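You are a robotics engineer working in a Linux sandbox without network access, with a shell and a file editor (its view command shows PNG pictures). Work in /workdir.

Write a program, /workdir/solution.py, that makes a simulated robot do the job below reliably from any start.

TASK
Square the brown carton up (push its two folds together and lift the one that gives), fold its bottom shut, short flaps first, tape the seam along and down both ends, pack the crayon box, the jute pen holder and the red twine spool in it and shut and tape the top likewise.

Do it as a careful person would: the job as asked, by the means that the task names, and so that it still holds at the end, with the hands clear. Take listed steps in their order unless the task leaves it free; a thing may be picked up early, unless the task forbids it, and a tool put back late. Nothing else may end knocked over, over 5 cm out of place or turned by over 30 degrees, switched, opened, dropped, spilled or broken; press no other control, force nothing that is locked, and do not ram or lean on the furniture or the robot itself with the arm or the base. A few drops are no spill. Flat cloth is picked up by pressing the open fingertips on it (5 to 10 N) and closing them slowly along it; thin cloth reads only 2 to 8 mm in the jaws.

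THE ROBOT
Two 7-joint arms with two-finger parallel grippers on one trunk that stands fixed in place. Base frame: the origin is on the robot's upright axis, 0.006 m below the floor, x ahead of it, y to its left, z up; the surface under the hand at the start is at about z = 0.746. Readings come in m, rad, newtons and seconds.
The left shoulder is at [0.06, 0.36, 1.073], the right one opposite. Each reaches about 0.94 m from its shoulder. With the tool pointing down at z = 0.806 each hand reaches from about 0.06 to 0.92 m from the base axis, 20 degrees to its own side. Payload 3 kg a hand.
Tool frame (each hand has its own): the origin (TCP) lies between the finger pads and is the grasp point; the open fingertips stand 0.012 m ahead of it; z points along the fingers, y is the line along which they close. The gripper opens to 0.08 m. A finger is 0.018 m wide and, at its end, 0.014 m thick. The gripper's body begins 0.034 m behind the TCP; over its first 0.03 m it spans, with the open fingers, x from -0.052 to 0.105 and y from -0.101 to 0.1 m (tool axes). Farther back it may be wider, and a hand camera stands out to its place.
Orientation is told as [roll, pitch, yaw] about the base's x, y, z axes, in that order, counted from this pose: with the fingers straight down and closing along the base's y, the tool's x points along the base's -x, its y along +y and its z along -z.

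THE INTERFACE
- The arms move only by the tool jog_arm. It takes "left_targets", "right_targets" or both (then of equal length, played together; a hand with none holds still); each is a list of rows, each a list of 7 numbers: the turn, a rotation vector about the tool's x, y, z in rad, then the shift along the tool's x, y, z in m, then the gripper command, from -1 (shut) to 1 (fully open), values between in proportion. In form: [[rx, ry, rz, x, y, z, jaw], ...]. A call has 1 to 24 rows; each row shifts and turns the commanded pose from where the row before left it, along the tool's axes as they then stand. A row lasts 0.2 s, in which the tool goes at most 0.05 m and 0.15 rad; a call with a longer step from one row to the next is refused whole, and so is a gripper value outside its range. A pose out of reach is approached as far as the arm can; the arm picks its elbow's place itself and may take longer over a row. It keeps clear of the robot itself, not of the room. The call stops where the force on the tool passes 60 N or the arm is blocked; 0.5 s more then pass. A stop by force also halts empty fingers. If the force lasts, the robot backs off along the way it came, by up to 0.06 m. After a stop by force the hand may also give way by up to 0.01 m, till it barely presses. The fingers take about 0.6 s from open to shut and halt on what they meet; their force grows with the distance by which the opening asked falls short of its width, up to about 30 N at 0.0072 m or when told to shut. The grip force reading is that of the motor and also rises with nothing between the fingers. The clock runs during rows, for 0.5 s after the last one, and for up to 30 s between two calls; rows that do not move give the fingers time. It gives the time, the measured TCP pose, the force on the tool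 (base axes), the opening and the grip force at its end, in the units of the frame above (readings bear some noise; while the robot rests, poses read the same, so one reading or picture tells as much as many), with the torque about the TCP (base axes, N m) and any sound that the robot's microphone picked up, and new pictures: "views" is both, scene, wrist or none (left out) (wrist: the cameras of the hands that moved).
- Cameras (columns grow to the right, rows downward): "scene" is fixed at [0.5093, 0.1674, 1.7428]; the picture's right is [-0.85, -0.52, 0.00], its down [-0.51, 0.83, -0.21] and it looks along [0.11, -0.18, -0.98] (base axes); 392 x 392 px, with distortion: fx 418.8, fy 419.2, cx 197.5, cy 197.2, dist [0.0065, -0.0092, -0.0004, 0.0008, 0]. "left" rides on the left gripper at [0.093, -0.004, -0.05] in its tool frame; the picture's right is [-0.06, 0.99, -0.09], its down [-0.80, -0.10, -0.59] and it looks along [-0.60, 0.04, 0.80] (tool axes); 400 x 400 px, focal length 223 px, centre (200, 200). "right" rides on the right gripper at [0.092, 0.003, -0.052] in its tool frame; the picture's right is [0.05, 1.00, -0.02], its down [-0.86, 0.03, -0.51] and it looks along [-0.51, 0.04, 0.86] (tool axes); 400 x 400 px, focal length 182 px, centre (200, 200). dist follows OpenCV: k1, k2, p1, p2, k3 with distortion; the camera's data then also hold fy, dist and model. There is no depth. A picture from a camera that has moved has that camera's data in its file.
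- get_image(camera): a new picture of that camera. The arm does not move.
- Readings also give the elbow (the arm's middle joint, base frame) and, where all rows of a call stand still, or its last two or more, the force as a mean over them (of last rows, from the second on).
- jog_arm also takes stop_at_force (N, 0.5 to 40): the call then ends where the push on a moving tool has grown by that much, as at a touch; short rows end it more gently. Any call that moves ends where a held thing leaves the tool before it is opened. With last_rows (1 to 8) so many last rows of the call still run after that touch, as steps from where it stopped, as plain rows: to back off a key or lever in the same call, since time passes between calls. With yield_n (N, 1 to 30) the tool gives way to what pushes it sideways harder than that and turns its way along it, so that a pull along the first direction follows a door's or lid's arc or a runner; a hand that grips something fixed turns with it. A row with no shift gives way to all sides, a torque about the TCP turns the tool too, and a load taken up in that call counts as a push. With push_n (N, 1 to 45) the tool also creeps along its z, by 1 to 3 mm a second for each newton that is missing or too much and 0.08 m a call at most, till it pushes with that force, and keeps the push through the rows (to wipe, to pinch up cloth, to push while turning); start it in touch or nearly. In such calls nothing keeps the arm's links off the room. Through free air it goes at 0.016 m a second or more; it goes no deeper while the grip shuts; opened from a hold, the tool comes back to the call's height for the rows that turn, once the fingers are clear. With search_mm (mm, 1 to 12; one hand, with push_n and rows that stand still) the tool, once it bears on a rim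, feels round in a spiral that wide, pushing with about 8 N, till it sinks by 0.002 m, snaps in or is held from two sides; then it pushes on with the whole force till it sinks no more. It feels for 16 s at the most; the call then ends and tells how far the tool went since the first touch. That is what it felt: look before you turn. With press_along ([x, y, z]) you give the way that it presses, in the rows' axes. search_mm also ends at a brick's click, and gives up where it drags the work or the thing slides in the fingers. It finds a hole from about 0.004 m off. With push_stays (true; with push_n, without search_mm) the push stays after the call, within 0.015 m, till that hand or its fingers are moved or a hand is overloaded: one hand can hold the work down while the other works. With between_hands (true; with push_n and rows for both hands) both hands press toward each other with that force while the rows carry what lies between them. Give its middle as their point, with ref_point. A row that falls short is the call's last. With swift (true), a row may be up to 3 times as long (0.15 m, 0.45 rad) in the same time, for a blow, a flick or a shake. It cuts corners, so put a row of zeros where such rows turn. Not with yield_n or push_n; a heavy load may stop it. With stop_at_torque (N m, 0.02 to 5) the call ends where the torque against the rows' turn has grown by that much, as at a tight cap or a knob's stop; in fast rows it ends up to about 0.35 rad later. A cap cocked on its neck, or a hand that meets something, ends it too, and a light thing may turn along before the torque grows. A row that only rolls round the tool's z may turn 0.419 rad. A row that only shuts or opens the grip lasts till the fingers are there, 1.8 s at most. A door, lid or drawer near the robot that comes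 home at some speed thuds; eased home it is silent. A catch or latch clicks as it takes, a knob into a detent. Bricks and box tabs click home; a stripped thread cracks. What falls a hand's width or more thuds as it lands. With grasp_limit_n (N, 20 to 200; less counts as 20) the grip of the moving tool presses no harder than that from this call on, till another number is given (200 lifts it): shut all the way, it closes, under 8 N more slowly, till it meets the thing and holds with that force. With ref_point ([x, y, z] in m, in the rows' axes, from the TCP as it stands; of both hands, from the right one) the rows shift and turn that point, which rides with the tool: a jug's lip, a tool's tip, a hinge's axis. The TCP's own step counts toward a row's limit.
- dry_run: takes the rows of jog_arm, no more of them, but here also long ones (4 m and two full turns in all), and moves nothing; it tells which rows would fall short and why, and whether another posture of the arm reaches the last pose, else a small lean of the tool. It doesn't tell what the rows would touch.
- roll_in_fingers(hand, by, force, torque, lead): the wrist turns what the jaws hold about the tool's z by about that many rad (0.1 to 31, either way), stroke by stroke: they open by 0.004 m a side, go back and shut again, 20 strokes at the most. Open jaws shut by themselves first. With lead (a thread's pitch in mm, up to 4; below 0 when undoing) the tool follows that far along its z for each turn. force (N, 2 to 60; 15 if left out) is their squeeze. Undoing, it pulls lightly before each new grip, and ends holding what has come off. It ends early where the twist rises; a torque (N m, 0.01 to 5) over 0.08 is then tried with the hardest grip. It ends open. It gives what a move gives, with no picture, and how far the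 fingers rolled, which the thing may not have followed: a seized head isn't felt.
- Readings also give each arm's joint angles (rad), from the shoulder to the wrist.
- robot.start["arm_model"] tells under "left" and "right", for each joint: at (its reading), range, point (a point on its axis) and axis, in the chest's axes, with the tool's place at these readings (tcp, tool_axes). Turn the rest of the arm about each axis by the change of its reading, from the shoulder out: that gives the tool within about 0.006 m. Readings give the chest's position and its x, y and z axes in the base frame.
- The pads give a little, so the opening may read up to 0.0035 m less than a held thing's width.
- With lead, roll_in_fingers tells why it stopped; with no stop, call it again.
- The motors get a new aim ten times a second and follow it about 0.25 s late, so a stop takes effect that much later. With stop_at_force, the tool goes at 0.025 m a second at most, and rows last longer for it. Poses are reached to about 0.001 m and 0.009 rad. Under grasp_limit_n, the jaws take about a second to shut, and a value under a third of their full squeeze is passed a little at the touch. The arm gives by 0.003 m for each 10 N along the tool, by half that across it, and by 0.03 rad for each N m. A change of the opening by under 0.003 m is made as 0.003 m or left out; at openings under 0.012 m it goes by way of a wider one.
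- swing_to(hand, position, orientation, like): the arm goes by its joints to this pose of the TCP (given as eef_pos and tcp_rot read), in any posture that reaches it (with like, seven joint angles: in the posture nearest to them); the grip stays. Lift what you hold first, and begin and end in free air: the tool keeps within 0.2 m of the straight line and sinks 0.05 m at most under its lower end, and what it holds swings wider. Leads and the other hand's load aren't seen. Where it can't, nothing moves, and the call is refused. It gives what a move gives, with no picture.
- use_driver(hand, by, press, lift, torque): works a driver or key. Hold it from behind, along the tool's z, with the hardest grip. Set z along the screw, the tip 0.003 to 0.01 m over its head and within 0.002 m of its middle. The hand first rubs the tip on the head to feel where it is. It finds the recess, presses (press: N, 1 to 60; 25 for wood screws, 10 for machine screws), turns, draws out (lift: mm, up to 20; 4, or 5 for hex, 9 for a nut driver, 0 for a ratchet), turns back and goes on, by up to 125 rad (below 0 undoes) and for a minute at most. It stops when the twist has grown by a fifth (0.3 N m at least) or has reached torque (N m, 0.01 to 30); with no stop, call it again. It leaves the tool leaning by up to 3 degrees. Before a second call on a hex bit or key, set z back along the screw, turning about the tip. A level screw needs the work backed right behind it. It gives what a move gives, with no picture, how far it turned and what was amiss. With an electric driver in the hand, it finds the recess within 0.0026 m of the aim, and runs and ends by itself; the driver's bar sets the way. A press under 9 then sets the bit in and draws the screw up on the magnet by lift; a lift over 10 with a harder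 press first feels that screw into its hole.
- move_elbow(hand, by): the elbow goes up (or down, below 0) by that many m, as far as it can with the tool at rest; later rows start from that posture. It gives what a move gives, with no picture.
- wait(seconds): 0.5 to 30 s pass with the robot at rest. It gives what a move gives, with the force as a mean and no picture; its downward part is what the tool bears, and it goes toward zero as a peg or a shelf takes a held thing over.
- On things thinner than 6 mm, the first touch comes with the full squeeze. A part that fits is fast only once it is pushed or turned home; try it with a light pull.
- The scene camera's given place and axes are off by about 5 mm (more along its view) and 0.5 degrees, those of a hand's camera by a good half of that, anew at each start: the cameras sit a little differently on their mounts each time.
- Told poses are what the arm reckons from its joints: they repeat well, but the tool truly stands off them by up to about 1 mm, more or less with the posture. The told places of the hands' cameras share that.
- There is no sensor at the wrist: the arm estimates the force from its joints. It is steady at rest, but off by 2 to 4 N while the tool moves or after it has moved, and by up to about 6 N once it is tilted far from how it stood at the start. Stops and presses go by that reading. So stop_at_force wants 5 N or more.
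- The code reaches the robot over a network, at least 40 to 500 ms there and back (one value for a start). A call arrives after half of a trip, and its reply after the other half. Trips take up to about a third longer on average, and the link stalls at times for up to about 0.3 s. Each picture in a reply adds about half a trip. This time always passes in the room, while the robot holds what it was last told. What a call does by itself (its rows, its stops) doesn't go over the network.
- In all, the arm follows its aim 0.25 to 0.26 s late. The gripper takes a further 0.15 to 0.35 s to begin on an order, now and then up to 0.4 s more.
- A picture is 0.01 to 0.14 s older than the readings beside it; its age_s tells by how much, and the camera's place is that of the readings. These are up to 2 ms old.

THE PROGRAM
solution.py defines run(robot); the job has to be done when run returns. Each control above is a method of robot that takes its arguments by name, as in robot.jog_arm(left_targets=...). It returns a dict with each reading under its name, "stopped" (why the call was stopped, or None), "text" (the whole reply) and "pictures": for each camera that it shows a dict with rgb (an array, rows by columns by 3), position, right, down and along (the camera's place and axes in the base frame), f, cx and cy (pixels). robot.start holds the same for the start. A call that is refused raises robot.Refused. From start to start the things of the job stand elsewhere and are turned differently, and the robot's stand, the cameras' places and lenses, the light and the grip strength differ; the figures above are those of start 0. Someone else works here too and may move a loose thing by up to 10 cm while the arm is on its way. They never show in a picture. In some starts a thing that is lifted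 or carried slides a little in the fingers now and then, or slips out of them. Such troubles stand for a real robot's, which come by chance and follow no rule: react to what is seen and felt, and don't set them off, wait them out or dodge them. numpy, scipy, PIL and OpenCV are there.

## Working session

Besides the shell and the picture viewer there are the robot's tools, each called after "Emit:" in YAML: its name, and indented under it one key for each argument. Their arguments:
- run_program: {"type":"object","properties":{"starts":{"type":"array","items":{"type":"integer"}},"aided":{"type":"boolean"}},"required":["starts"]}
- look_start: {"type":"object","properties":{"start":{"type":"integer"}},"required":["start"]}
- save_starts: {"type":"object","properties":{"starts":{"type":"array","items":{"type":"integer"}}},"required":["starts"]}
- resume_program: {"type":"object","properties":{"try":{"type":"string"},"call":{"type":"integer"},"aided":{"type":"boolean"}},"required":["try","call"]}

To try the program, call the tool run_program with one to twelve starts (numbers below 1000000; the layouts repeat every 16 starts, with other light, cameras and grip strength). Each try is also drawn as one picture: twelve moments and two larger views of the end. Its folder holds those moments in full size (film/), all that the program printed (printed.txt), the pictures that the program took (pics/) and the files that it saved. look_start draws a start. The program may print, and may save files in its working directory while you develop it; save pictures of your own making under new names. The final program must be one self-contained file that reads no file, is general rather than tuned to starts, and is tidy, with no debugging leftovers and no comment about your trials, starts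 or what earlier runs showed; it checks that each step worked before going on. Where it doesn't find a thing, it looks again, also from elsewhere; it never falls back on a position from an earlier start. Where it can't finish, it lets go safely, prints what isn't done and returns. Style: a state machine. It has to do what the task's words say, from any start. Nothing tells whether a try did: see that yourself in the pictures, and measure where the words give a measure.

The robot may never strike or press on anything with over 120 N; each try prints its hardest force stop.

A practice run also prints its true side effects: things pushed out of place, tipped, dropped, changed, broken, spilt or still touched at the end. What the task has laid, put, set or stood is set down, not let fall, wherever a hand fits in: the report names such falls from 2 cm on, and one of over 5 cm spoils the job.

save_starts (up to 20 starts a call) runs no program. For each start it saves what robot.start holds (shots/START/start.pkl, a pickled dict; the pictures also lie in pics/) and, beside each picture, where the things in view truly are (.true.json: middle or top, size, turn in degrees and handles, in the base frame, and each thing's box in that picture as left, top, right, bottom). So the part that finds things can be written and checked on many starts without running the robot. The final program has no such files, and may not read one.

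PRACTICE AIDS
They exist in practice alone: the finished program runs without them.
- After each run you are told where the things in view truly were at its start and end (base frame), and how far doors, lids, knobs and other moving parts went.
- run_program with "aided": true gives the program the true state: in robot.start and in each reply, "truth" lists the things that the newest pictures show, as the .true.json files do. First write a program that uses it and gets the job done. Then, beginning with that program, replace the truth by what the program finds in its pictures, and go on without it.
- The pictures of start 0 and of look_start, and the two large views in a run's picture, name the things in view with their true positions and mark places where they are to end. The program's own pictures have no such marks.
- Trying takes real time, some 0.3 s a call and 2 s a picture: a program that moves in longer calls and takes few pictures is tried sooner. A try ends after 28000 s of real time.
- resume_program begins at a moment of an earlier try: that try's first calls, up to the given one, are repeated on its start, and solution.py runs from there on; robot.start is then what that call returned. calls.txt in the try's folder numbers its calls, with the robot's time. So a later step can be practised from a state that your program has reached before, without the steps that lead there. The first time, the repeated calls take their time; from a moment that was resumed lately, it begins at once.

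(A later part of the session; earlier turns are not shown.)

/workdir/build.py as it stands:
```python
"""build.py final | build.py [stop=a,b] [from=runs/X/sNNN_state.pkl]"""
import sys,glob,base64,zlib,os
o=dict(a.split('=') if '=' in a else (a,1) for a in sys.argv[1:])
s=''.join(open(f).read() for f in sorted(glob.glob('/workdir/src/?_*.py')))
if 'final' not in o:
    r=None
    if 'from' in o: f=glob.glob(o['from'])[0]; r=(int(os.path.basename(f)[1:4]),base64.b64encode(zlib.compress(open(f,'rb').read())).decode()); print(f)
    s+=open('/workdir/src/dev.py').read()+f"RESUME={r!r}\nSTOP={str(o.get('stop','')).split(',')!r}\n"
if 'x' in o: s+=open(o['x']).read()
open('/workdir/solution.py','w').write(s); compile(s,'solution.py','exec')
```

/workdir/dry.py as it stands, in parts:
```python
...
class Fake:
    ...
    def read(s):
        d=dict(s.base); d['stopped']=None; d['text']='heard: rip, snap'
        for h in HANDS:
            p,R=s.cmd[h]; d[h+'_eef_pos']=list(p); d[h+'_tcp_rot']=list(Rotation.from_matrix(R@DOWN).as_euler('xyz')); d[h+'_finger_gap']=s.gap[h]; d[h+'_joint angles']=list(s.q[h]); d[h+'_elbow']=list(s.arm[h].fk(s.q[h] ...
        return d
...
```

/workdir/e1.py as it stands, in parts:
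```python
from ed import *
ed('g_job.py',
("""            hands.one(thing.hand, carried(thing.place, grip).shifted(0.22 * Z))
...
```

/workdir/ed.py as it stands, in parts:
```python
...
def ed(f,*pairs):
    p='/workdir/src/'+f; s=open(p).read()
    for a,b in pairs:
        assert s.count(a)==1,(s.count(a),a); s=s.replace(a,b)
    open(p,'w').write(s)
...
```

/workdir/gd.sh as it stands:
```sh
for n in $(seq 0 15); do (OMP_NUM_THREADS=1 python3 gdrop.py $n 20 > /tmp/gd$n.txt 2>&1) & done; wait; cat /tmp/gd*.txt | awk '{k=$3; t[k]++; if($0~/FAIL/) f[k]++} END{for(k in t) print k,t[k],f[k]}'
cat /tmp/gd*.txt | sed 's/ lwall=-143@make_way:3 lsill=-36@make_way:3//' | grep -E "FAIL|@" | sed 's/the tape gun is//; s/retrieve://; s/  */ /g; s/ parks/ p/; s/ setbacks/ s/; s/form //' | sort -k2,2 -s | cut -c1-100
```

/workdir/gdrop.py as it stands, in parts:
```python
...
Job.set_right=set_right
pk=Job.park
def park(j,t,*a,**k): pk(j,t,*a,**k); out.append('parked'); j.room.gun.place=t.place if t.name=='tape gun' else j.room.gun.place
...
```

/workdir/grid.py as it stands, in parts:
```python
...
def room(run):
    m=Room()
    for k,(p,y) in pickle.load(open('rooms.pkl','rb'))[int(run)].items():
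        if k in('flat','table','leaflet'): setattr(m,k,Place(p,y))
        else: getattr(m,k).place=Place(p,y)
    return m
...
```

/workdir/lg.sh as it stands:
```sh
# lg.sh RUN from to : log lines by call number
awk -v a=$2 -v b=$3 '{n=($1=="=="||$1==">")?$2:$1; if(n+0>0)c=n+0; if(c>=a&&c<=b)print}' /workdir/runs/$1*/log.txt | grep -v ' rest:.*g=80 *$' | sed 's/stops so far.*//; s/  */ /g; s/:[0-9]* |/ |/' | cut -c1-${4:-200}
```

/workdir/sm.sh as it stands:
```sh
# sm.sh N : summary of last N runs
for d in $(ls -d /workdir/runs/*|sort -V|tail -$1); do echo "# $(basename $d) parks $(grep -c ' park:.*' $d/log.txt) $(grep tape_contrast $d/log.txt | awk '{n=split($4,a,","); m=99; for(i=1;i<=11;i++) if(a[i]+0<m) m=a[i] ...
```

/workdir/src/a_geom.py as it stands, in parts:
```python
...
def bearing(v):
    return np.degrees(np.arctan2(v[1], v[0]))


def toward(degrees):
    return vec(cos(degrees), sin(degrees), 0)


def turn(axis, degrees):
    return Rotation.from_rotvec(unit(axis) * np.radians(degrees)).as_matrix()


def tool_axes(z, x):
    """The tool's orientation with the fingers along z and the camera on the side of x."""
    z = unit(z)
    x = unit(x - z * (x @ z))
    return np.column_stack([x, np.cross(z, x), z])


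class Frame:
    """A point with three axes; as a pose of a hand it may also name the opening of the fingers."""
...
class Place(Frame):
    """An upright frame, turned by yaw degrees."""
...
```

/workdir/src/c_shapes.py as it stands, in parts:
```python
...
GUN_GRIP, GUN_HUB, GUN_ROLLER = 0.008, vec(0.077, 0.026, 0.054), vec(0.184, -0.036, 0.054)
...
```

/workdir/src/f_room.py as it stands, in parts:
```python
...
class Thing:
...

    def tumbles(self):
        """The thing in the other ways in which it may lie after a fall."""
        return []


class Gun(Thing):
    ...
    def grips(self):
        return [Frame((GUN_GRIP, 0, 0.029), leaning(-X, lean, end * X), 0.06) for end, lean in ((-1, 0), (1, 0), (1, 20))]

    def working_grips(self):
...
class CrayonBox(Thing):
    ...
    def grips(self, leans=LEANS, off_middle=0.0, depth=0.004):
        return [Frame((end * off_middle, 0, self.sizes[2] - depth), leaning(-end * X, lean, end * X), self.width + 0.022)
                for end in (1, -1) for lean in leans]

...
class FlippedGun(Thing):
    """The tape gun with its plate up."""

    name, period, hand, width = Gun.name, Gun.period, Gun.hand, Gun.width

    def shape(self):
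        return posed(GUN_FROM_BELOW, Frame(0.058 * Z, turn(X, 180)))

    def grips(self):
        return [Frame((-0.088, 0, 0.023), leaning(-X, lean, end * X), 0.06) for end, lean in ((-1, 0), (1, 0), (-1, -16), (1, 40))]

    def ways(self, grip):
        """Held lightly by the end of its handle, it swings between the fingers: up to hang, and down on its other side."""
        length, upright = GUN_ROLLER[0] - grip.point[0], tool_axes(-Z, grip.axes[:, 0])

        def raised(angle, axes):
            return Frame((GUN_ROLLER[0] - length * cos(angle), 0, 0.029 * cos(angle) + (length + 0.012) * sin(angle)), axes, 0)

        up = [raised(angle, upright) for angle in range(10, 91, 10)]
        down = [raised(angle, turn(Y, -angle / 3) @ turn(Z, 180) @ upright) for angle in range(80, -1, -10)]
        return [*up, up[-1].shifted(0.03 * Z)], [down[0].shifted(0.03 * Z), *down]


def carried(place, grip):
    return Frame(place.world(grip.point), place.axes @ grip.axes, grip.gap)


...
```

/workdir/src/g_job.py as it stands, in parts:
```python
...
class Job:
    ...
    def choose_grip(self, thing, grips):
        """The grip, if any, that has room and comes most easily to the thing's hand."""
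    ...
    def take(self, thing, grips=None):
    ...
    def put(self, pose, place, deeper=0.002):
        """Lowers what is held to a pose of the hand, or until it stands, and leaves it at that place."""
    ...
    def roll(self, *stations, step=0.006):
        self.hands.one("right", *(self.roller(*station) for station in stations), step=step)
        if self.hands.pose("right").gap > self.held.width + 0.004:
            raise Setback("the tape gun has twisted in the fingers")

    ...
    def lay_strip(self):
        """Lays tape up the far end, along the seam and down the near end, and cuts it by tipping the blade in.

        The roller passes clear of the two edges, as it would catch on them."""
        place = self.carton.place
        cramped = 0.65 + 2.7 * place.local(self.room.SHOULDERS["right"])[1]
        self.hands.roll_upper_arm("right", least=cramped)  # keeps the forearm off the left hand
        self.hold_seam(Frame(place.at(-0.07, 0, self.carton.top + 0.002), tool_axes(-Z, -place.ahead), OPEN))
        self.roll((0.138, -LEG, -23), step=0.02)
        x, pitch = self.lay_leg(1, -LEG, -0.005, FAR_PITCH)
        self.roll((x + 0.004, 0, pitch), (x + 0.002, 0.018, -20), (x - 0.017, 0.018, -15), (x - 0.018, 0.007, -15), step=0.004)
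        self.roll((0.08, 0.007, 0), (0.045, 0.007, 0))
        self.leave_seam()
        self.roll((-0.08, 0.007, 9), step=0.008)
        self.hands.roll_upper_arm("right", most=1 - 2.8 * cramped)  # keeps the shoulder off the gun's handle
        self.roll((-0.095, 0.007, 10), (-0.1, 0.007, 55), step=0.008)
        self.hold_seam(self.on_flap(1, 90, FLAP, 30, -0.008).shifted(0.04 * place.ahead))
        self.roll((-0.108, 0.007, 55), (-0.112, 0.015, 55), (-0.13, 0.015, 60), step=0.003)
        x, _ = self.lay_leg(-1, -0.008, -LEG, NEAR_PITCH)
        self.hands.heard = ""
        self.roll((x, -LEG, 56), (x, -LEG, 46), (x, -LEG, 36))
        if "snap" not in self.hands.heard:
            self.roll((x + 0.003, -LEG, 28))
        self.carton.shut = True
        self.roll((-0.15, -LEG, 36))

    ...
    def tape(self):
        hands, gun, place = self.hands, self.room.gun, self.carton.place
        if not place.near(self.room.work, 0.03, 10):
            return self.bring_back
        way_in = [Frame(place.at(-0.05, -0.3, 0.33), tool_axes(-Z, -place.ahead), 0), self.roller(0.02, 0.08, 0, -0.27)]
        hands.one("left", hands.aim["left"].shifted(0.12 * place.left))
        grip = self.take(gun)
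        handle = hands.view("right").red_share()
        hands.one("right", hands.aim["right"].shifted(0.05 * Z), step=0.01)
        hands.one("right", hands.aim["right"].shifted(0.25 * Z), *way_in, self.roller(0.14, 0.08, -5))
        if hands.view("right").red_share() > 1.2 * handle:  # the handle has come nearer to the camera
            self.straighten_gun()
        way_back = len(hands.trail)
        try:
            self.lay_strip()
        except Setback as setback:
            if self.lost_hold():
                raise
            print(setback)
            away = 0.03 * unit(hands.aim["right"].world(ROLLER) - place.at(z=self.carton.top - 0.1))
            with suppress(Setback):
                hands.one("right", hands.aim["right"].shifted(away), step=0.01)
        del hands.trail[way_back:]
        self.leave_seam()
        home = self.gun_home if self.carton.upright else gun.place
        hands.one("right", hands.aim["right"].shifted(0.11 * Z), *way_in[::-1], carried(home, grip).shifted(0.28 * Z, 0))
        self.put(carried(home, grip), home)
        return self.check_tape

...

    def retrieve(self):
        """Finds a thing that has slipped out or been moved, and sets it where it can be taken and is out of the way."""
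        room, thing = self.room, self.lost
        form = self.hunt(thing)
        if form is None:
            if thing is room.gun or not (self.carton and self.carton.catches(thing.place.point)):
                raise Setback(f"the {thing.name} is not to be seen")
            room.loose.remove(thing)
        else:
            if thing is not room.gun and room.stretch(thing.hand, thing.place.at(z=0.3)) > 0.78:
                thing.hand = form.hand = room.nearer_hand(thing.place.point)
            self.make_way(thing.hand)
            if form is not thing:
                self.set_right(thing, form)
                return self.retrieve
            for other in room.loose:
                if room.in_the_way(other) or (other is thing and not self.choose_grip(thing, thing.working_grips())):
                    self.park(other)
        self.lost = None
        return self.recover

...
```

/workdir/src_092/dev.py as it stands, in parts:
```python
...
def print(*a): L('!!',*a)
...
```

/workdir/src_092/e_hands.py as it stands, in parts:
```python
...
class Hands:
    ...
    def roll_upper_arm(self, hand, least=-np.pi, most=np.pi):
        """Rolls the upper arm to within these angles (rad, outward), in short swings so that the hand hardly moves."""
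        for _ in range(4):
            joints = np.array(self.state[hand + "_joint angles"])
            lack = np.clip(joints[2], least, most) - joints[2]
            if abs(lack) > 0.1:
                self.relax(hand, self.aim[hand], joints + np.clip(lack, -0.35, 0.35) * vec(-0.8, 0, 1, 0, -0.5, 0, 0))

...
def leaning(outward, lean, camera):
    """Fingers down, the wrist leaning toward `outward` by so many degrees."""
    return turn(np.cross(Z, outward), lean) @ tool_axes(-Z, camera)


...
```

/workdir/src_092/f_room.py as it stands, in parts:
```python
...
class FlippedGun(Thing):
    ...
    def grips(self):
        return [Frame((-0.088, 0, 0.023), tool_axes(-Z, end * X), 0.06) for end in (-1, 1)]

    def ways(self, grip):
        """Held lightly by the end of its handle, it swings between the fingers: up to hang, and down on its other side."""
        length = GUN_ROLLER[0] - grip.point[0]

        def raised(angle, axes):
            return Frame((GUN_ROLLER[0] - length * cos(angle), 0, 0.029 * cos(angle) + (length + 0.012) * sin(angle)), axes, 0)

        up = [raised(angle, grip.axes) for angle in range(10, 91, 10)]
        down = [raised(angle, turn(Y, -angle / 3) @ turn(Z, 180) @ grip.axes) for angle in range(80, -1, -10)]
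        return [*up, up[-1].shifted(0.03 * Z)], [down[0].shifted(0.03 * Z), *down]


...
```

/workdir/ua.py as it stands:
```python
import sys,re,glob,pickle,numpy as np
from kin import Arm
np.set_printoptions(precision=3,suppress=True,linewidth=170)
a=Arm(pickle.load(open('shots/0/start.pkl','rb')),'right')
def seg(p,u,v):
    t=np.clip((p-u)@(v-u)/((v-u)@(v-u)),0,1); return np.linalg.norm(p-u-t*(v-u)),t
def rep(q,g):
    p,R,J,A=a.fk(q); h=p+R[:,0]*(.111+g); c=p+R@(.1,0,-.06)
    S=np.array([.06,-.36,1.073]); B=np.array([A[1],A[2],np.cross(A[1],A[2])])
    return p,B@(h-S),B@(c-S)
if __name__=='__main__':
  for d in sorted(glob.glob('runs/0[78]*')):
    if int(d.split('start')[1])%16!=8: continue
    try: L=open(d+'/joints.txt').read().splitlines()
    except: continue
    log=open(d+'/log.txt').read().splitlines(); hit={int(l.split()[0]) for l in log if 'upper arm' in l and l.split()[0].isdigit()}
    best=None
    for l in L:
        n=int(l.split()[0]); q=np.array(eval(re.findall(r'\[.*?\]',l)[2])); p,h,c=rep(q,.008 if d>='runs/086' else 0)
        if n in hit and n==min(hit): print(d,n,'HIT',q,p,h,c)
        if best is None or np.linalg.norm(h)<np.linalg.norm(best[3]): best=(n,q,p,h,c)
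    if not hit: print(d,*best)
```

View /workdir/v/a.png

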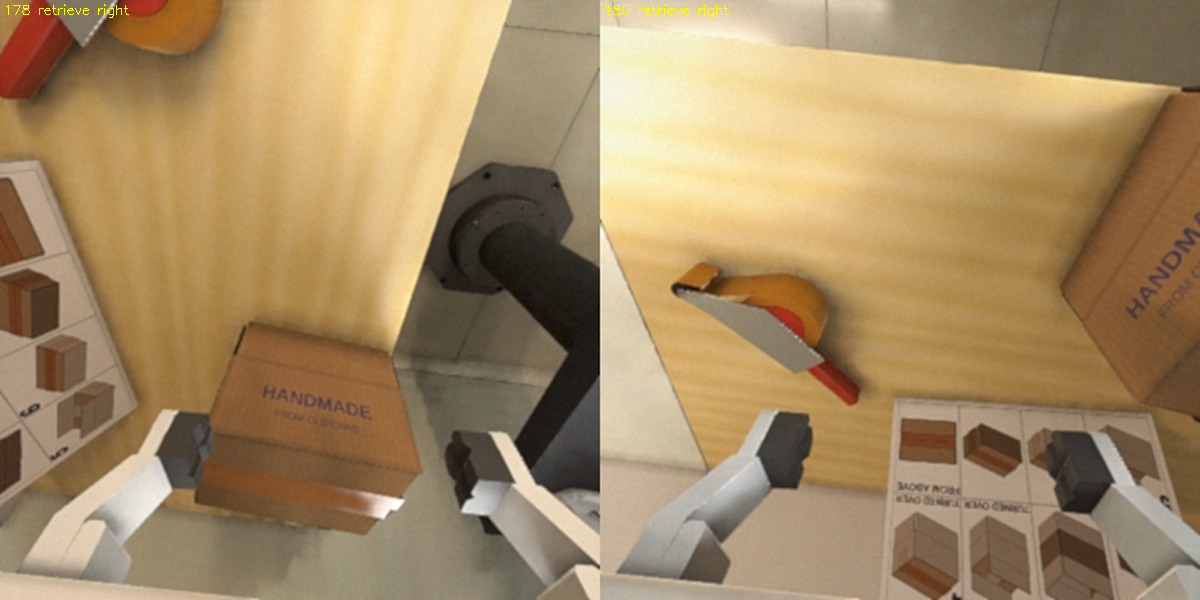

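```bash
cd /workdir && python3 - <<'E'
from ed import *
ed('f_room.py',
('''    def tumbles(self):
        """The thing in the other ways''','''    def far_grips(self):
        """Grips that reach farther than the others, but are only good for dragging the thing."""
        return []

    def tumbles(self):
        """The thing in the other ways'''),
('''        return [Frame((GUN_GRIP, 0, 0.029), leaning(-X, lean, end * X), 0.06) for end, lean in ((-1, 0), (1, 0), (1, 20))]
''','''        return [Frame((GUN_GRIP, 0, 0.029), tool_axes(-Z, end * X), 0.06) for end in (-1, 1)]

    def far_grips(self):
        return [Frame((x, 0, 0.031), leaning(toward(side), lean, end * X), 0.055) for end in (-1, 1) for x, side, lean in
                ((-0.015, 0, 0), (-0.015, 90, 20), (-0.015, -90, 20), (-0.095, 90, 20), (-0.095, -90, 20), (-0.095, 180, 28))]
'''),
('''    name, period, hand, width = Gun.name, Gun.period, Gun.hand, Gun.width
''','''    name, period, hand, width, far_grips = Gun.name, Gun.period, Gun.hand, Gun.width, Gun.far_grips
'''),
('''        return [Frame((-0.088, 0, 0.023), leaning(-X, lean, end * X), 0.06) for end, lean in ((-1, 0), (1, 0), (-1, -16), (1, 40))]
''','''        return [Frame((-0.088, 0, 0.023), tool_axes(-Z, end * X), 0.06) for end in (-1, 1)]
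'''),
('''        length, upright = GUN_ROLLER[0] - grip.point[0], tool_axes(-Z, grip.axes[:, 0])
''','''        length = GUN_ROLLER[0] - grip.point[0]
'''),
('raised(angle, upright) for','raised(angle, grip.axes) for'),
('turn(Z, 180) @ upright) for','turn(Z, 180) @ grip.axes) for'))
ed('g_job.py',
('''    def retrieve(self):''','''    def draw_near(self, form):
        """Drags a thing a little way toward the shoulder."""
        grip = self.take(form, form.far_grips)
        nearer = Place(form.place.point + 0.09 * toward(bearing(self.room.SHOULDERS[form.hand] - form.place.point)), form.place.yaw)
        self.put(carried(nearer, grip), nearer)

    def retrieve(self):'''),
('''            if form is not thing:
''','''            if not self.choose_grip(form, form.grips()):
                self.draw_near(form)
                return self.retrieve
            if form is not thing:
'''),
('''        self.carton.shut = True
''','''        self.carton = replace(self.carton, flaps=(90, 90, 90, 90), shut=True)
'''))
E
grep -n "shut" src/d_carton.py; bash gd.sh;  python3 build.py stop=check_tape from=runs/092_start77/s175_retrieve.pkl
```

```text
13:    """The opened carton. Flap angles are in degrees, 0 straight and 90 shut, in the order of WALLS."""
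20:    shut: bool = False
106:                for i in () if carton.shut else (2, 3, 0, 1):
 7 
line 7 
recent 7 
index 7 
ok 7 7
0 90 1
1 69 4
2 42 4
3 19 3
4 28 1
3 0 [ 978 -332 734]/141 FAIL out of reach p 0 s 4
0 1 [ 723 -172 746]/-142 ok p 0 s 0 rleaf=-23@take:6
10 1 [ 870 -296 734]/164 FAIL out of reach p 0 s 4
12 1 [ 911 -274 738]/-151 FAIL out of reach p 0 s 4
7 1 [ 272 -364 734]/5 FAIL out of reach p 0 s 4
8 1 [ 288 -909 730]/81 ok p 0 s 0 rIK=-153@put:6
9 1 [ 361 -305 738]/56 FAIL out of reach p 0 s 4 rIK=-313@let_go:11
1 2 [ 775 -387 746]/41 FAIL out of reach p 0 s 4
10 2 [ 730 -304 734]/99 FAIL out of reach p 0 s 4
14 2 [ 507 -310 738]/152 ok p 0 s 0 rIK=-18@put:5
14 2 [ 748 -243 738]/59 FAIL out of reach p 0 s 4
5 2 [ 472 -374 742]/-125 FAIL out of reach p 0 s 4 rIK=-319@let_go:11
8 2 [ 418 -579 730]/77 ok p 1 s 0 rIK=-40@put:11
8 2 [ 496 -531 730]/93 ok p 1 s 0 rIK=-40@put:11
13 3 [ 907 -537 746]/-12 FAIL out of reach p 0 s 4
2 3 [ 471 -328 734]/106 ok p 0 s 0 rIK=-44@take:3 rbody=-75@set_right:5
7 3 [ 495 -168 734]/51 FAIL out of reach p 0 s 4
8 3 [ 452 -888 730]/-161 FAIL out of reach p 0 s 4
12 4 [620 -86 738]/160 FAIL out of reach p 0 s 4
 print(n,'form',fi,P(pl),'ok' if ok else 'FAIL '+out[-1],'parks',out.count('parked'),'setbacks',len(
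 print(n,'form',fi,P(pl),'ok' if ok else 'FAIL '+out[-1],'parks',out.count('parked'),'setbacks',len(
 print(n,'form',fi,P(pl),'ok' if ok else 'FAIL '+out[-1],'parks',out.count('parked'),'setbacks',len(
 print(n,'form',fi,P(pl),'ok' if ok else 'FAIL '+out[-1],'parks',out.count('parked'),'setbacks',len(
 print(n,'form',fi,P(pl),'ok' if ok else 'FAIL '+out[-1],'parks',out.count('parked'),'setbacks',len(
 print(n,'form',fi,P(pl),'ok' if ok else 'FAIL '+out[-1],'parks',out.count('parked'),'setbacks',len(
 print(n,'form',fi,P(pl),'ok' if ok else 'FAIL '+out[-1],'parks',out.count('parked'),'setbacks',len(
runs/092_start77/s175_retrieve.pkl
```

Emit:
resume_program:
  try: "092_start77"
  call: 175
  aided: true

```text
start 77: the program ran to its end; ended at 451 s after 56 calls; force stops 0; side effects: none; picture: runs/095_start77/film.png
truly, at the start (base frame, m): brown carton middle [0.646, -0.039, 0.746], turned -77.0 degrees; crayon box middle [0.804, 0.195, 0.756], turned -46.0 degrees; brown carton inside top [0.6, -0.049, 0.822], turned -77.0 degrees; jute pen holder middle [0.722, 0.262, 0.776], turned 104.0 degrees; red twine spool middle [0.628, 0.211, 0.765], turned 102.0 degrees; brown carton back bottom flap middle [0.59, -0.205, 0.755], turned to 0.0 degrees (shut 90.0, open 0.0); brown carton right bottom flap middle [0.602, -0.239, 0.748], turned to -0.0 degrees (shut 90.0, open 0.0); brown carton back wall middle [0.679, -0.185, 0.755], turned to 178.0 degrees (shut 90.0, open 0.0); brown carton front bottom flap middle [0.557, -0.059, 0.746], turned to 0.0 degrees (shut 90.0, open 0.0); brown carton left bottom flap middle [0.553, -0.024, 0.752], turned to 0.0 degrees (shut 90.0, open 0.0); brown carton left wall middle [0.638, -0.005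, 0.752], turned to 2.0 degrees (shut 90.0, open 0.0); brown carton back top flap middle [0.768, -0.165, 0.755], turned to 0.0 degrees (shut 90.0, open 0.0); brown carton front top flap middle [0.735, -0.019, 0.746], turned to 0.0 degrees (shut 90.0, open 0.0); red tape gun middle [0.675, -0.433, 0.773], turned -5.0 degrees; brown carton left top flap middle [0.724, 0.015, 0.752], turned to 0.0 degrees (shut 90.0, open 0.0)
truly, at the end (base frame, m): brown carton middle [0.62, 0.062, 0.873], turned 168.0 degrees; crayon box middle [0.804, 0.195, 0.756], turned -46.0 degrees; brown carton inside top [0.605, -0.013, 0.92], turned 168.0 degrees; jute pen holder middle [0.581, 0.334, 0.776], turned 104.0 degrees; red twine spool middle [0.715, 0.341, 0.765], turned 102.0 degrees; brown carton right bottom flap middle [0.529, 0.001, 0.92], turned to 92.5 degrees (shut 90.0, open 0.0); brown carton back bottom flap middle [0.59, -0.05, 0.926], turned to 90.3 degrees (shut 90.0, open 0.0); brown carton front bottom flap middle [0.613, 0.024, 0.926], turned to 90.3 degrees (shut 90.0, open 0.0); brown carton back wall middle [0.583, -0.087, 0.873], turned to 92.6 degrees (shut 90.0, open 0.0); brown carton right wall middle [0.492, 0.01, 0.873], turned to 87.4 degrees (shut 90.0, open 0.0); brown carton left bottom flap middle [0.674, -0.026, 0.922], turned to 90.6 degrees (shut 90.0, open 0.0); brown carton right top flap middle [0.492, 0.01, 0.785], turned to 0.0 degrees (shut 90.0, open 0.0); brown carton back top flap middle [0.583, -0.087, 0.781], turned to 0.7 degrees (shut 90.0, open 0.0); brown carton front top flap middle [0.62, 0.061, 0.781], turned to 0.7 degrees (shut 90.0, open 0.0); brown carton left wall middle [0.711, -0.036, 0.873], turned to 87.4 degrees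 (shut 90.0, open 0.0)
truly, parts that move: brown carton back bottom flap turns from 90 (shut) to 0 (open) degrees: 0 at the start, 0 to 90.3 on the way, 90.3 at the end; brown carton right bottom flap turns from 90 (shut) to 0 (open) degrees: -0 at the start, -0 to 92.5 on the way, 92.5 at the end; brown carton back wall turns from 90 (shut) to 0 (open) degrees: 178 at the start, 92.6 to 178 on the way, 92.6 at the end; brown carton front bottom flap turns from 90 (shut) to 0 (open) degrees: 0 at the start, 0 to 90.3 on the way, 90.3 at the end; brown carton left bottom flap turns from 90 (shut) to 0 (open) degrees: 0 at the start, 0 to 90.6 on the way, 90.6 at the end; brown carton left wall turns from 90 (shut) to 0 (open) degrees: 2 at the start, 2 to 87.4 on the way, 87.4 at the end; brown carton back top flap turns from 90 (shut) to 0 (open) degrees: 0 at the start, 0 to 0.7 on the way, 0.7 at the end; brown carton front top flap turns from 90 (shut) to 0 (open) degrees: 0 at the start, 0 to 0.7 on the way, 0.7 at the end
```

```bash
cd /workdir && bash sm.sh 1; bash lg.sh 095_start77 180 235 130 | grep -E "take|set_right|put|hunt|park|==|dry|polish|fitted" | head -40
```

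```text
# 095_start77 parks 0  snaps 0
    231 !! Not done: shutting and taping the bottom, packing the crayon box, packing the twine spool, packing the pen holder, shut
 > 180 hunt FlippedGun 811,-451,744/-147.2
 > 186 polish 810,-452,744/-146.2 []
 > 188 polish 807,-454,744/-146.8 []
 189 take | r 820,-446,775 F=-1,1,0 g=55 
 190 take | r 820,-446,775 F=-1,1,1 g=22 T=0.03 
 191 put | r 731,-435,795 F=0,0,-4 g=22 T=0.03 gun:678,-448,785/-147/t178
 192 put | r 731,-435,782 e=1,-1,8 r=1 F=-2,1,-4 g=22 T=0.04 row 8 (right hand): changed by as much as was asked; the com gun:678,
 193 put | r 731,-434,782 F=0,0,0 g=36 gun:681,-449,771/-147/t176
 194 put | r 728,-436,982 e=-3,-1,0 r=1 F=0,0,-1 g=36 
== 194 retrieve t=386 BB=90 FB=90 LB=91 RB=92 BT=1 FT=1 LW=87
 > 199 hunt FlippedGun 723,-441,744/-147.2
 > 206 polish 727,-438,744/-147.5 []
 > 208 polish 727,-438,744/-146.9 []
 209 take | r 802,-390,768 F=0,0,1 g=62 
 210 take | r 802,-390,768 F=0,1,0 g=22 T=0.12 
 212 set_right | r 573,-539,1057 F=-1,-1,-4 g=22 T=-0.04 gun:525,-550,925/-146/t111
 214 set_right | r 664,-380,823 F=-2,1,0 g=22 T=0.06 gun:765,-474,800/-50/t11
 215 put | r 660,-377,794 F=0,0,0 g=22 T=0.07 gun:763,-472,785/-50/t5
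 216 put | r 661,-376,772 F=-1,2,0 g=22 T=0.09 gun:764,-472,773/-50
 217 put | r 661,-376,771 F=0,1,0 g=36 
 218 put | r 660,-376,970 F=-1,0,0 g=36 
== 218 retrieve t=434 BB=90 FB=90 LB=91 RB=92 BT=1 FT=1 LW=87
 > 223 hunt Gun 724,-451,744/-50.2
== 226 recover t=445 BB=90 FB=90 LB=91 RB=92 BT=1 FT=1 LW=87
 > 231 fitted 0.35 along 599,-14,744/-12.5 (90, 87, 48, 45) skew 2 moved 0,0 err -2,-2
== 231 check_tape t=450 BB=90 FB=90 LB=91 RB=92 BT=1 FT=1 LW=87
== end 231 BB=90 FB=90 LB=91 RB=92 BT=1 FT=1 LW=87
```

```bash
cd /workdir && python3 - <<'E'
from ed import *
ed('g_job.py',
('''        """Drags a thing a little way toward the shoulder."""''','''        """Drags a gun that lies out of reach a little way toward its home."""'''),
('toward(bearing(self.room.SHOULDERS[form.hand] - form.place.point))','toward(bearing(self.gun_home.point - form.place.point))'),
('''        self.roll((-0.08, 0.007, 9), step=0.008)
        self.hands.roll_upper_arm("right", most=1 - 2.8 * cramped)  # keeps the shoulder off the gun's handle
''','''        self.hands.roll_upper_arm("right", most=1 - 2.8 * cramped)  # keeps the shoulder off the gun's handle
'''))
E
sed -i "s/^pk=Job.park/dn=Job.draw_near\ndef draw_near(j,f): dn(j,f); j.room.gun.place=f.place\nJob.draw_near=draw_near\npk=Job.park/; s/'FAIL '+out\[-1\]/'FAIL '+str(out[-1:])/" gdrop.py; ls runs/092_start104/s*tape.pkl; python3 build.py stop=tip_on_end from=$(ls runs/092_start104/s*_tape.pkl | head -1)
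```

```text
runs/092_start104/s145_tape.pkl
runs/092_start104/s220_tape.pkl
runs/092_start104/s302_tape.pkl
runs/092_start104/s311_tape.pkl
runs/092_start104/s389_tape.pkl
runs/092_start104/s398_tape.pkl
runs/092_start104/s145_tape.pkl
```

Emit:
resume_program:
  try: "092_start104"
  call: 145
  aided: true

```text
start 104: the program ran to its end; ended at 759 s after 254 calls; force stops 0; side effects: none; picture: runs/096_start104/film.png
truly, at the start (base frame, m): crayon box middle [0.751, -0.341, 0.742], turned -10.0 degrees; brown carton inside top [0.458, -0.413, 0.81], turned -132.0 degrees; jute pen holder middle [0.569, -0.279, 0.765], turned 153.0 degrees; red twine spool middle [0.693, -0.146, 0.753], turned 11.0 degrees; brown carton back bottom flap middle [0.324, -0.494, 0.742], turned to 0.0 degrees (shut 90.0, open 0.0); brown carton front bottom flap middle [0.425, -0.383, 0.733], turned to 0.0 degrees (shut 90.0, open 0.0); brown carton left bottom flap middle [0.451, -0.36, 0.739], turned to 0.0 degrees (shut 90.0, open 0.0); brown carton back wall middle [0.392, -0.556, 0.742], turned to 178.0 degrees (shut 90.0, open 0.0); brown carton right bottom flap middle [0.304, -0.523, 0.735], turned to -0.0 degrees (shut 90.0, open 0.0); brown carton left wall middle [0.516, -0.419, 0.739], turned to 2.0 degrees (shut 90.0, open 0.0); brown carton right wall middle [0.368, -0.582, 0.735], turned to 2.0 degrees (shut 90.0, open 0.0); brown carton back top flap middle [0.46, -0.617, 0.742], turned to 0.0 degrees (shut 90.0, open 0.0); brown carton left top flap middle [0.581, -0.477, 0.739], turned to 0.0 degrees (shut 90.0, open 0.0); brown carton front top flap middle [0.56, -0.506, 0.733], turned to 0.0 degrees (shut 90.0, open 0.0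); brown carton right top flap middle [0.433, -0.64, 0.735], turned to -0.0 degrees (shut 90.0, open 0.0)
truly, at the end (base frame, m): brown carton middle [0.55, -0.179, 0.86], turned -177.0 degrees; jute pen holder middle [0.479, -0.887, 0.765], turned 153.0 degrees; red twine spool middle [0.735, -0.176, 0.753], turned 11.0 degrees; brown carton back bottom flap middle [0.551, -0.302, 0.936], turned to 53.1 degrees (shut 90.0, open 0.0); brown carton front bottom flap middle [0.552, -0.209, 0.936], turned to 53.3 degrees (shut 90.0, open 0.0); brown carton right bottom flap middle [0.478, -0.262, 0.909], turned to 90.8 degrees (shut 90.0, open 0.0); brown carton back wall middle [0.553, -0.332, 0.86], turned to 92.6 degrees (shut 90.0, open 0.0); brown carton right wall middle [0.44, -0.262, 0.86], turned to 87.4 degrees (shut 90.0, open 0.0); brown carton left bottom flap middle [0.625, -0.25, 0.909], turned to 90.0 degrees (shut 90.0, open 0.0); brown carton right top flap middle [0.44, -0.262, 0.773], turned to -0.0 degrees (shut 90.0, open 0.0); brown carton back top flap middle [0.553, -0.332, 0.769], turned to 0.0 degrees (shut 90.0, open 0.0); brown carton front top flap middle [0.55, -0.18, 0.769], turned to 1.4 degrees (shut 90.0, open 0.0)
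truly, parts that move: brown carton back bottom flap turns from 90 (shut) to 0 (open) degrees: 0 at the start, -0.8 to 90.3 on the way, 53.1 at the end; brown carton front bottom flap turns from 90 (shut) to 0 (open) degrees: 0 at the start, -0.5 to 90.3 on the way, 53.3 at the end; brown carton left bottom flap turns from 90 (shut) to 0 (open) degrees: 0 at the start, 0 to 168 on the way, 90 at the end; brown carton back wall turns from 90 (shut) to 0 (open) degrees: 178 at the start, 83.8 to 178 on the way, 92.6 at the end; brown carton right bottom flap turns from 90 (shut) to 0 (open) degrees: -0 at the start, -0 to 171.7 on the way, 90.8 at the end; brown carton left wall turns from 90 (shut) to 0 (open) degrees: 2 at the start, 2 to 96.2 on the way, 87.4 at the end; brown carton right wall turns from 90 (shut) to 0 (open) degrees: 2 at the start, 2 to 96.2 on the way, 87.4 at the end; brown carton back top flap turns from 90 (shut) to 0 (open) degrees: 0 at the start, -0.2 to 1.1 on the way, 0 at the end
```

```bash
cd /workdir && cat > jq.py <<'E'
import re,sys,glob
d=glob.glob('runs/'+sys.argv[1]+'*')[0]
L=open(d+'/log.txt').read().splitlines()
names={int(l.split()[0]):l for l in L if l.split() and l.split()[0].isdigit()}
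n0=[n for n,v in names.items() if 'leave_seam' in v][0]
for l in open(d+'/joints.txt'):
    n=int(l.split()[0])
    if n0-1<=n<=n0+11: print(n,re.findall(r'\[.*?\]',l)[2],re.sub(' +',' ',names.get(n,'-'))[4:90])
E
bash sm.sh 1; python3 jq.py 096
```

```text
# 096_start104 parks 0 [196: 37 2,4 0,0][263: 37 5,0 0,0][330: 36 5,0 0,0][397: 37 0,0 1,1] snaps 0
    178 !! the roller does not meet the carton
    196 !! check_tape: the strip is not whole
    245 !! the roller does not meet the carton
    263 !! check_tape: the strip is not whole
    312 !! the roller does not meet the carton
    330 !! check_tape: the strip is not whole
    379 !! the roller does not meet the carton
    397 !! check_tape: the strip is not whole
    399 !! Not done: shutting and taping the bottom, packing the crayon box, packing the twine spool, packing the pen holder, shut
179 [-0.316, 1.112, 0.365, 0.967, 1.183, 1.616, 1.747]  tape:1598 | r 815,-242,1006 F=0,0,-5 g=22 T=0.24 gun:816,-223,1040/47/t67
180 [-0.316, 1.112, 0.367, 0.969, 1.183, 1.616, 1.747]  leave_seam:1501 | l 465,-23,1036 F=-3,0,-1 g=80 BB=53 FB=53
181 [-0.754, 0.099, 0.332, 1.88, 0.11, 1.478, -0.271] 
182 [-0.771, -0.225, -0.375, 2.391, -0.103, 0.956, -3.566]  tape:1602 | r 247,-787,1039 F=2,2,-3 g=22 T=0.12 gun:281,-790,1022/-37/t28
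183 [-1.33, 0.393, 0.138, 2.482, -0.19, 0.269, -3.506]  put:1223 | r 247,-787,780 F=2,1,0 g=22 T=0.05 gun:285,-793,773/-37/t5
184 [-1.415, 0.449, 0.195, 2.464, -0.34, 0.244, -3.396]  put:1224 | r 247,-787,764 e=0,0,5 r=0 F=0,-1,-4 g=22 T=0.10 row 8 (right hand): chang
185 [-1.415, 0.449, 0.197, 2.457, -0.337, 0.26, -3.396]  put:1225 | r 248,-787,764 F=1,0,0 g=36 
186 [-1.131, -0.08, -0.023, 2.47, -0.002, 0.756, -3.641]  put:1229 | r 249,-787,963 F=-1,-1,0 g=36 
187 [-0.44, 0.478, 0.524, 1.529, -0.187, 1.279, -2.491]  rest:997 | l 358,-203,1045 F=-2,0,0 g=80 | r 723,-363,1044 F=1,-1,1 g=80 
188 [-0.44, 0.478, 0.525, 1.531, -0.185, 1.276, -2.491] 
189 [-0.913, 0.867, 1.304, 1.501, -0.766, 1.468, -2.175] 
```

```bash
cd /workdir && bash lg.sh 096 150 168 170; echo; bash lg.sh 092_start104 152 160 170;  bash lg.sh 096 215 232 170 | grep -E "red_share|tape|take"
```

```text
 150 approach | r 247,-784,890 F=0,1,1 g=60 
 > 151 find tape gun 0.69 241,-782,731/-36.9
 > 151 find tape gun 0.69 241,-782,731/-36.9
 > 151 polish 240,-782,731/-37.3 []
 152 approach | r 247,-787,810 F=-1,-1,2 g=60 
 > 153 find tape gun 0.66 241,-781,731/-37.3
 > 153 find tape gun 0.66 241,-781,731/-37.3
 > 153 polish 241,-781,731/-37.4 []
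 154 take | r 246,-786,761 F=0,1,-1 g=60 
 155 take | r 246,-786,760 F=0,0,-1 g=22 T=-0.08 
 > 156 red_share 0.443
 157 tape | r 247,-786,810 F=0,0,-4 g=22 T=0.12 gun:284,-792,809/-37
 159 tape | r 739,-245,1168 F=3,0,-5 g=22 T=0.18 gun:723,-227,1199/85/t61 leaflet:720,-707,864/-129
 > 160 red_share 0.237
 163 hold_seam | l 480,-263,987 F=-1,0,-1 g=80 
 164 hold_seam | l 481,-265,927 e=1,-1,10 r=1 F=-2,0,16 g=78 BB=89 FB=90 LB=90
 165 lay_strip | r 790,-243,1019 F=1,1,-5 g=22 T=0.35 BB=90 gun:784,-225,1052/58/t64
 166 push_at | r 815,-241,992 F=1,1,-4 g=22 T=0.28 gun:816,-223,1026/46/t68
 167 push_at | r 811,-242,992 F=3,0,-4 g=22 T=0.13 gun:812,-223,1026/47/t67
 168 push_at | r 808,-242,992 F=2,1,-3 g=22 T=0.18 

 152 approach | r 246,-785,810 F=-1,1,3 g=60 
 > 153 find tape gun 0.62 237,-779,731/-37.2
 > 153 find tape gun 0.62 237,-779,731/-37.2
 > 153 polish 237,-779,731/-37.3 []
 154 take | r 245,-784,760 F=0,1,2 g=60 
 155 take | r 245,-784,760 F=0,2,2 g=22 T=-0.00 
 > 156 red_share 0.209
 157 tape | r 244,-784,809 F=-1,0,-5 g=22 T=0.15 gun:284,-791,809/-37
 159 tape | r 741,-246,1168 F=2,0,-6 g=22 T=0.29 gun:755,-243,1132/174/t91
 > 160 red_share 0.215
 > 218 find tape gun 0.69 243,-783,731/-36.4
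 > 218 find tape gun 0.69 243,-783,731/-36.4
 > 220 find tape gun 0.65 243,-783,731/-36.7
 > 220 find tape gun 0.65 243,-783,731/-36.7
 221 take | r 249,-788,761 F=0,1,0 g=60 
 222 take | r 249,-788,761 F=-1,0,0 g=22 T=-0.08 
 > 223 red_share 0.438
 224 tape | r 249,-788,810 F=1,-1,-4 g=22 T=0.22 gun:286,-793,810/-36
 226 tape | r 740,-248,1170 F=4,1,-4 g=22 T=0.11 gun:724,-231,1199/84/t61
 > 227 red_share 0.241
```

```bash
cd /workdir && python3 - <<'E'
from ed import *
ed('g_job.py',('grip = self.take(gun)','grip = self.take(gun, gun.working_grips)'))
E
python3 build.py stop=tip_on_end,recover from=runs/092_start104/s145_tape.pkl
```

```text
runs/092_start104/s145_tape.pkl
```

Emit:
resume_program:
  try: "092_start104"
  call: 145
  aided: true

```text
start 104: the program ran to its end; ended at 444 s after 78 calls; force stops 0; side effects: none; picture: runs/097_start104/film.png
truly, at the start (base frame, m): crayon box middle [0.751, -0.341, 0.742], turned -10.0 degrees; brown carton inside top [0.458, -0.413, 0.81], turned -132.0 degrees; jute pen holder middle [0.569, -0.279, 0.765], turned 153.0 degrees; red twine spool middle [0.693, -0.146, 0.753], turned 11.0 degrees; brown carton back bottom flap middle [0.324, -0.494, 0.742], turned to 0.0 degrees (shut 90.0, open 0.0); brown carton front bottom flap middle [0.425, -0.383, 0.733], turned to 0.0 degrees (shut 90.0, open 0.0); brown carton left bottom flap middle [0.451, -0.36, 0.739], turned to 0.0 degrees (shut 90.0, open 0.0); brown carton back wall middle [0.392, -0.556, 0.742], turned to 178.0 degrees (shut 90.0, open 0.0); brown carton right bottom flap middle [0.304, -0.523, 0.735], turned to -0.0 degrees (shut 90.0, open 0.0); brown carton left wall middle [0.516, -0.419, 0.739], turned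 to 2.0 degrees (shut 90.0, open 0.0); brown carton right wall middle [0.368, -0.582, 0.735], turned to 2.0 degrees (shut 90.0, open 0.0); brown carton back top flap middle [0.46, -0.617, 0.742], turned to 0.0 degrees (shut 90.0, open 0.0); brown carton left top flap middle [0.581, -0.477, 0.739], turned to 0.0 degrees (shut 90.0, open 0.0); brown carton front top flap middle [0.56, -0.506, 0.733], turned to 0.0 degrees (shut 90.0, open 0.0); brown carton right top flap middle [0.433, -0.64, 0.735], turned to -0.0 degrees (shut 90.0, open 0.0)
truly, at the end (base frame, m): brown carton middle [0.55, -0.183, 0.86], turned -176.0 degrees; brown carton inside top [0.556, -0.259, 0.907], turned -176.0 degrees; jute pen holder middle [0.479, -0.887, 0.765], turned 153.0 degrees; red twine spool middle [0.735, -0.176, 0.753], turned 11.0 degrees; brown carton right bottom flap middle [0.479, -0.266, 0.909], turned to 90.9 degrees (shut 90.0, open 0.0); brown carton back bottom flap middle [0.552, -0.298, 0.913], turned to 90.0 degrees (shut 90.0, open 0.0); brown carton front bottom flap middle [0.553, -0.221, 0.913], turned to 90.3 degrees (shut 90.0, open 0.0); brown carton back wall middle [0.554, -0.336, 0.86], turned to 92.6 degrees (shut 90.0, open 0.0); brown carton right wall middle [0.441, -0.267, 0.86], turned to 87.4 degrees (shut 90.0, open 0.0); brown carton right top flap middle [0.441, -0.267, 0.773], turned to -0.0 degrees (shut 90.0, open 0.0); brown carton back top flap middle [0.554, -0.336, 0.769], turned to 0.8 degrees (shut 90.0, open 0.0); brown carton front top flap middle [0.55, -0.183, 0.769], turned to -0.1 degrees (shut 90.0, open 0.0)
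truly, parts that move: brown carton back bottom flap turns from 90 (shut) to 0 (open) degrees: 0 at the start, 0 to 90.1 on the way, 90 at the end; brown carton front bottom flap turns from 90 (shut) to 0 (open) degrees: 0 at the start, 0 to 90.4 on the way, 90.3 at the end; brown carton left bottom flap turns from 90 (shut) to 0 (open) degrees: 0 at the start, 0 to 90 on the way, 90 at the end; brown carton back wall turns from 90 (shut) to 0 (open) degrees: 178 at the start, 92.6 to 178 on the way, 92.6 at the end; brown carton right bottom flap turns from 90 (shut) to 0 (open) degrees: -0 at the start, -0 to 90.9 on the way, 90.9 at the end; brown carton left wall turns from 90 (shut) to 0 (open) degrees: 2 at the start, 2 to 87.4 on the way, 87.4 at the end; brown carton right wall turns from 90 (shut) to 0 (open) degrees: 2 at the start, 2 to 87.4 on the way, 87.4 at the end; brown carton back top flap turns from 90 (shut) to 0 (open) degrees: 0 at the start, 0 to 1.4 on the way, 0.8 at the end
solution.py:1557: UserWarning: Gimbal lock detected. Setting third angle to zero since it is not possible to uniquely determine all angles.
  self.hands.roll_upper_arm("right", most=1 - 2.8 * cramped)  # keeps the shoulder off the gun's handle
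```

```bash
cd /workdir && bash sm.sh 1; python3 jq.py 097
```

```text
# 097_start104 parks 0 [223: 37 35,34 26,28] snaps 1
    223 !! Not done: packing the crayon box, packing the twine spool, packing the pen holder, shutting and taping the top
182 [-0.56, 0.365, 0.412, 1.937, 1.311, 1.665, 0.88]  lay_strip:1555 | r 632,-252,1103 e=1,1,5 r=0 F=5,0,6 g=23 T=0.78 rip, rip gun:648,-24
183 [-0.56, 0.365, 0.412, 1.936, 1.312, 1.665, 0.883]  leave_seam:1501 | l 465,-24,1035 F=-1,-1,-1 g=80 gun:648,-249,1066/-162/t89
184 [-0.264, 0.339, 0.075, 1.934, 1.389, 1.754, 0.869] 
185 [0.007, 0.347, -0.23, 1.929, 1.45, 1.833, 0.86] 
186 [-0.038, -0.14, -0.279, 2.529, 1.265, 1.801, 0.443] 
187 [-0.11, -0.339, -0.367, 2.864, 1.068, 1.768, -0.375]  lay_strip:1558 | r 327,-272,1053 F=4,2,-1 g=22 T=0.14 rip, rip, rip, riprip, rip gun:
188 [-0.11, -0.339, -0.368, 2.864, 1.066, 1.768, -0.379]  hold_seam:1496 | l 590,-249,993 F=-2,1,-2 g=60 
189 [-0.11, -0.339, -0.367, 2.864, 1.068, 1.768, -0.379]  hold_seam:1497 | l 590,-250,929 e=0,-1,7 r=0 F=-4,0,9 g=60 
190 [-0.171, -0.457, -0.407, 2.969, 0.97, 1.773, -0.454]  lay_strip:1560 | r 287,-275,1050 F=3,2,-5 g=22 T=0.51 gun:323,-271,1049/3/t89
191 [-0.155, -0.344, -0.443, 2.995, 0.934, 1.731, -0.689]  push_at:1519 | r 273,-276,1012 F=3,1,-3 g=22 T=0.35 gun:309,-272,1015/3/t89
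192 [-0.148, -0.332, -0.44, 2.985, 0.944, 1.731, -0.693]  push_at:1519 | r 277,-276,1012 F=2,1,-5 g=22 T=0.46 gun:313,-272,1015/3/t89
193 [-0.145, -0.33, -0.44, 2.981, 0.946, 1.731, -0.691]  push_at:1519 | r 278,-276,1012 F=0,1,-5 g=22 T=0.56 
194 [-0.141, -0.326, -0.436, 2.978, 0.951, 1.731, -0.691]  push_at:1519 | r 280,-276,1013 F=2,0,-4 g=22 T=0.47 
```

```bash
cd /workdir && python3 - <<'E'
from ed import *
ed('g_job.py',('(0.045, 0.007, 0))','(0.045, 0.007, 1))'))
E
sed -i "s/0\[78\]\*/0[89]*/" ua.py; python3 ua.py | cut -c1-170; bash dryall.sh | grep -v "^$" | cut -c1-200; python3 build.py
```

```text
runs/082_start56 182 [-0.707 -0.393  0.157  2.99   1.087  1.901 -0.606] [ 0.286 -0.27   1.031] [ 0.152 -0.004  0.043] [ 0.113 -0.027  0.084]
runs/085_start72 5 [-0.438 -1.216 -0.206  2.887 -0.15   1.395 -0.529] [ 0.241 -0.5    1.099] [-0.1   -0.111  0.059] [-0.097 -0.095  0.118]
runs/085_start88 182 [-0.737 -0.368  0.169  2.96   1.045  1.918 -0.614] [ 0.286 -0.278  1.032] [ 0.145 -0.002  0.046] [ 0.109 -0.025  0.09 ]
runs/087_start104 208 HIT [-0.812 -0.398  0.251  2.925  1.045  1.993 -0.581] [ 0.289 -0.279  1.049] [0.142 0.02  0.046] [ 0.117 -0.011  0.094]
runs/088_start104 346 [-0.049  0.028 -0.075  1.902  0.086  1.187 -1.166] [ 0.63  -0.417  1.125] [-0.133  0.056  0.513] [-0.121  0.118  0.519]
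runs/089_start104 324 [-0.093 -0.604 -0.082  2.505  0.03   1.196 -1.08 ] [ 0.431 -0.418  1.13 ] [-0.123 -0.138  0.283] [-0.111 -0.092  0.324]
runs/090_start104 272 [-0.035 -0.002 -0.096  1.925  0.093  1.189 -1.3  ] [ 0.622 -0.419  1.131] [-0.149  0.046  0.518] [-0.136  0.107  0.523]
runs/092_start104 192 HIT [-0.709 -0.304  0.14   2.971  0.997  1.874 -0.768] [ 0.274 -0.278  1.012] [ 0.127 -0.02   0.027] [ 0.096 -0.043  0.076]
runs/092_start120 204 [-0.389 -0.365 -0.147  3.033  1.079  1.754 -0.709] [ 0.282 -0.261  1.013] [ 0.135 -0.035  0.059] [ 0.086 -0.056  0.092]
runs/096_start104 266 [-0.091 -0.614 -0.082  2.51   0.03   1.201 -1.096] [ 0.429 -0.417  1.131] [-0.124 -0.139  0.281] [-0.112 -0.093  0.322]
runs/097_start104 191 [-0.155 -0.344 -0.443  2.995  0.934  1.731 -0.689] [ 0.273 -0.276  1.012] [ 0.093 -0.042  0.082] [ 0.038 -0.059  0.108]
# 0 work [554 9 746]/-4; lift 0.085 gun[ 500 -421 746]/-50; lift 0.02 holder[476 270 746]/-3; lift 0.02 spool[616 353 746]/-3; lift 0.02 box[747 271 746]/-90;
# 1 work [549 0 746]/-4; lift 0.085 gun[ 581 -373 746]/-20; lift 0.02 holder[498 441 746]/-3;
# 2 work [554 4 734]/-4; lift 0.02 holder[468 271 734]/-5; lift 0.02 spool[611 348 734]/-5; lift 0.02 box[737 246 734]/-15;
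# 3 work [580 9 734]/-8; lift 0.085 gun[ 737 -330 734]/-30;
# 4 work [585 -10 730]/-8; lift 0.085 gun[ 658 -410 730]/0; lift 0.02 holder[505 261 730]/2; lift 0.02 box[758 327 730]/-91;
# 5 work [534 -5 742]/-4; lift 0.085 gun[ 581 -508 742]/30; lift 0.02 holder[705 401 742]/-3; tape rq4=-1@lay_leg:7;
# 6 work [499 15 730]/-6; lift 0.085 gun[ 467 -359 730]/-30; stand_up lwall=-62@roll_over:23 lq2=-5@roll_over:23;
# 7 work [514 -10 734]/-10; lift 0.085 gun[ 526 -367 734]/-10; lift 0.02 holder[418 334 734]/-5; lift 0.02 box[700 280 734]/77;
# 8 work [ 559 -265 730]/2; lift 0.085 gun[ 234 -788 730]/-50; lift 0.02 holder[ 250 -647 730]/-38; lift 0.02 spool[ 745 -217 730]/-38; lift 0.02 box[ 837 -366 730]/154; stand_up lsill=-23@roll_over:2
# 9 work [464 30 738]/-6; lift 0.085 gun[ 528 -525 738]/40; lift 0.02 holder[400 312 738]/-5; lift 0.02 spool[654 96 738]/-5; lift 0.02 box[697 258 738]/42; stand_up lwall=-156@roll_over:23 lsill=-93@
# 10 work [554 9 734]/-14; lift 0.085 gun[ 686 -319 734]/-20;
# 11 work [565 -5 734]/-4; lift 0.085 gun[ 702 -352 734]/30; lift 0.02 holder[603 437 734]/4;
# 12 work [629 0 738]/-18; lift 0.02 box[756 358 738]/82; lift 0.02 holder[628 453 738]/4;
# 13 work [600 -10 746]/-12; lift 0.02 holder[577 337 746]/-5; lift 0.02 spool[713 339 746]/-5;
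# 14 work [524 19 738]/-2; lift 0.085 gun[ 571 -364 738]/-0;
# 15 work [590 0 730]/-10; lift 0.085 gun[ 662 -356 730]/0; lift 0.02 spool[538 275 730]/-1;
```

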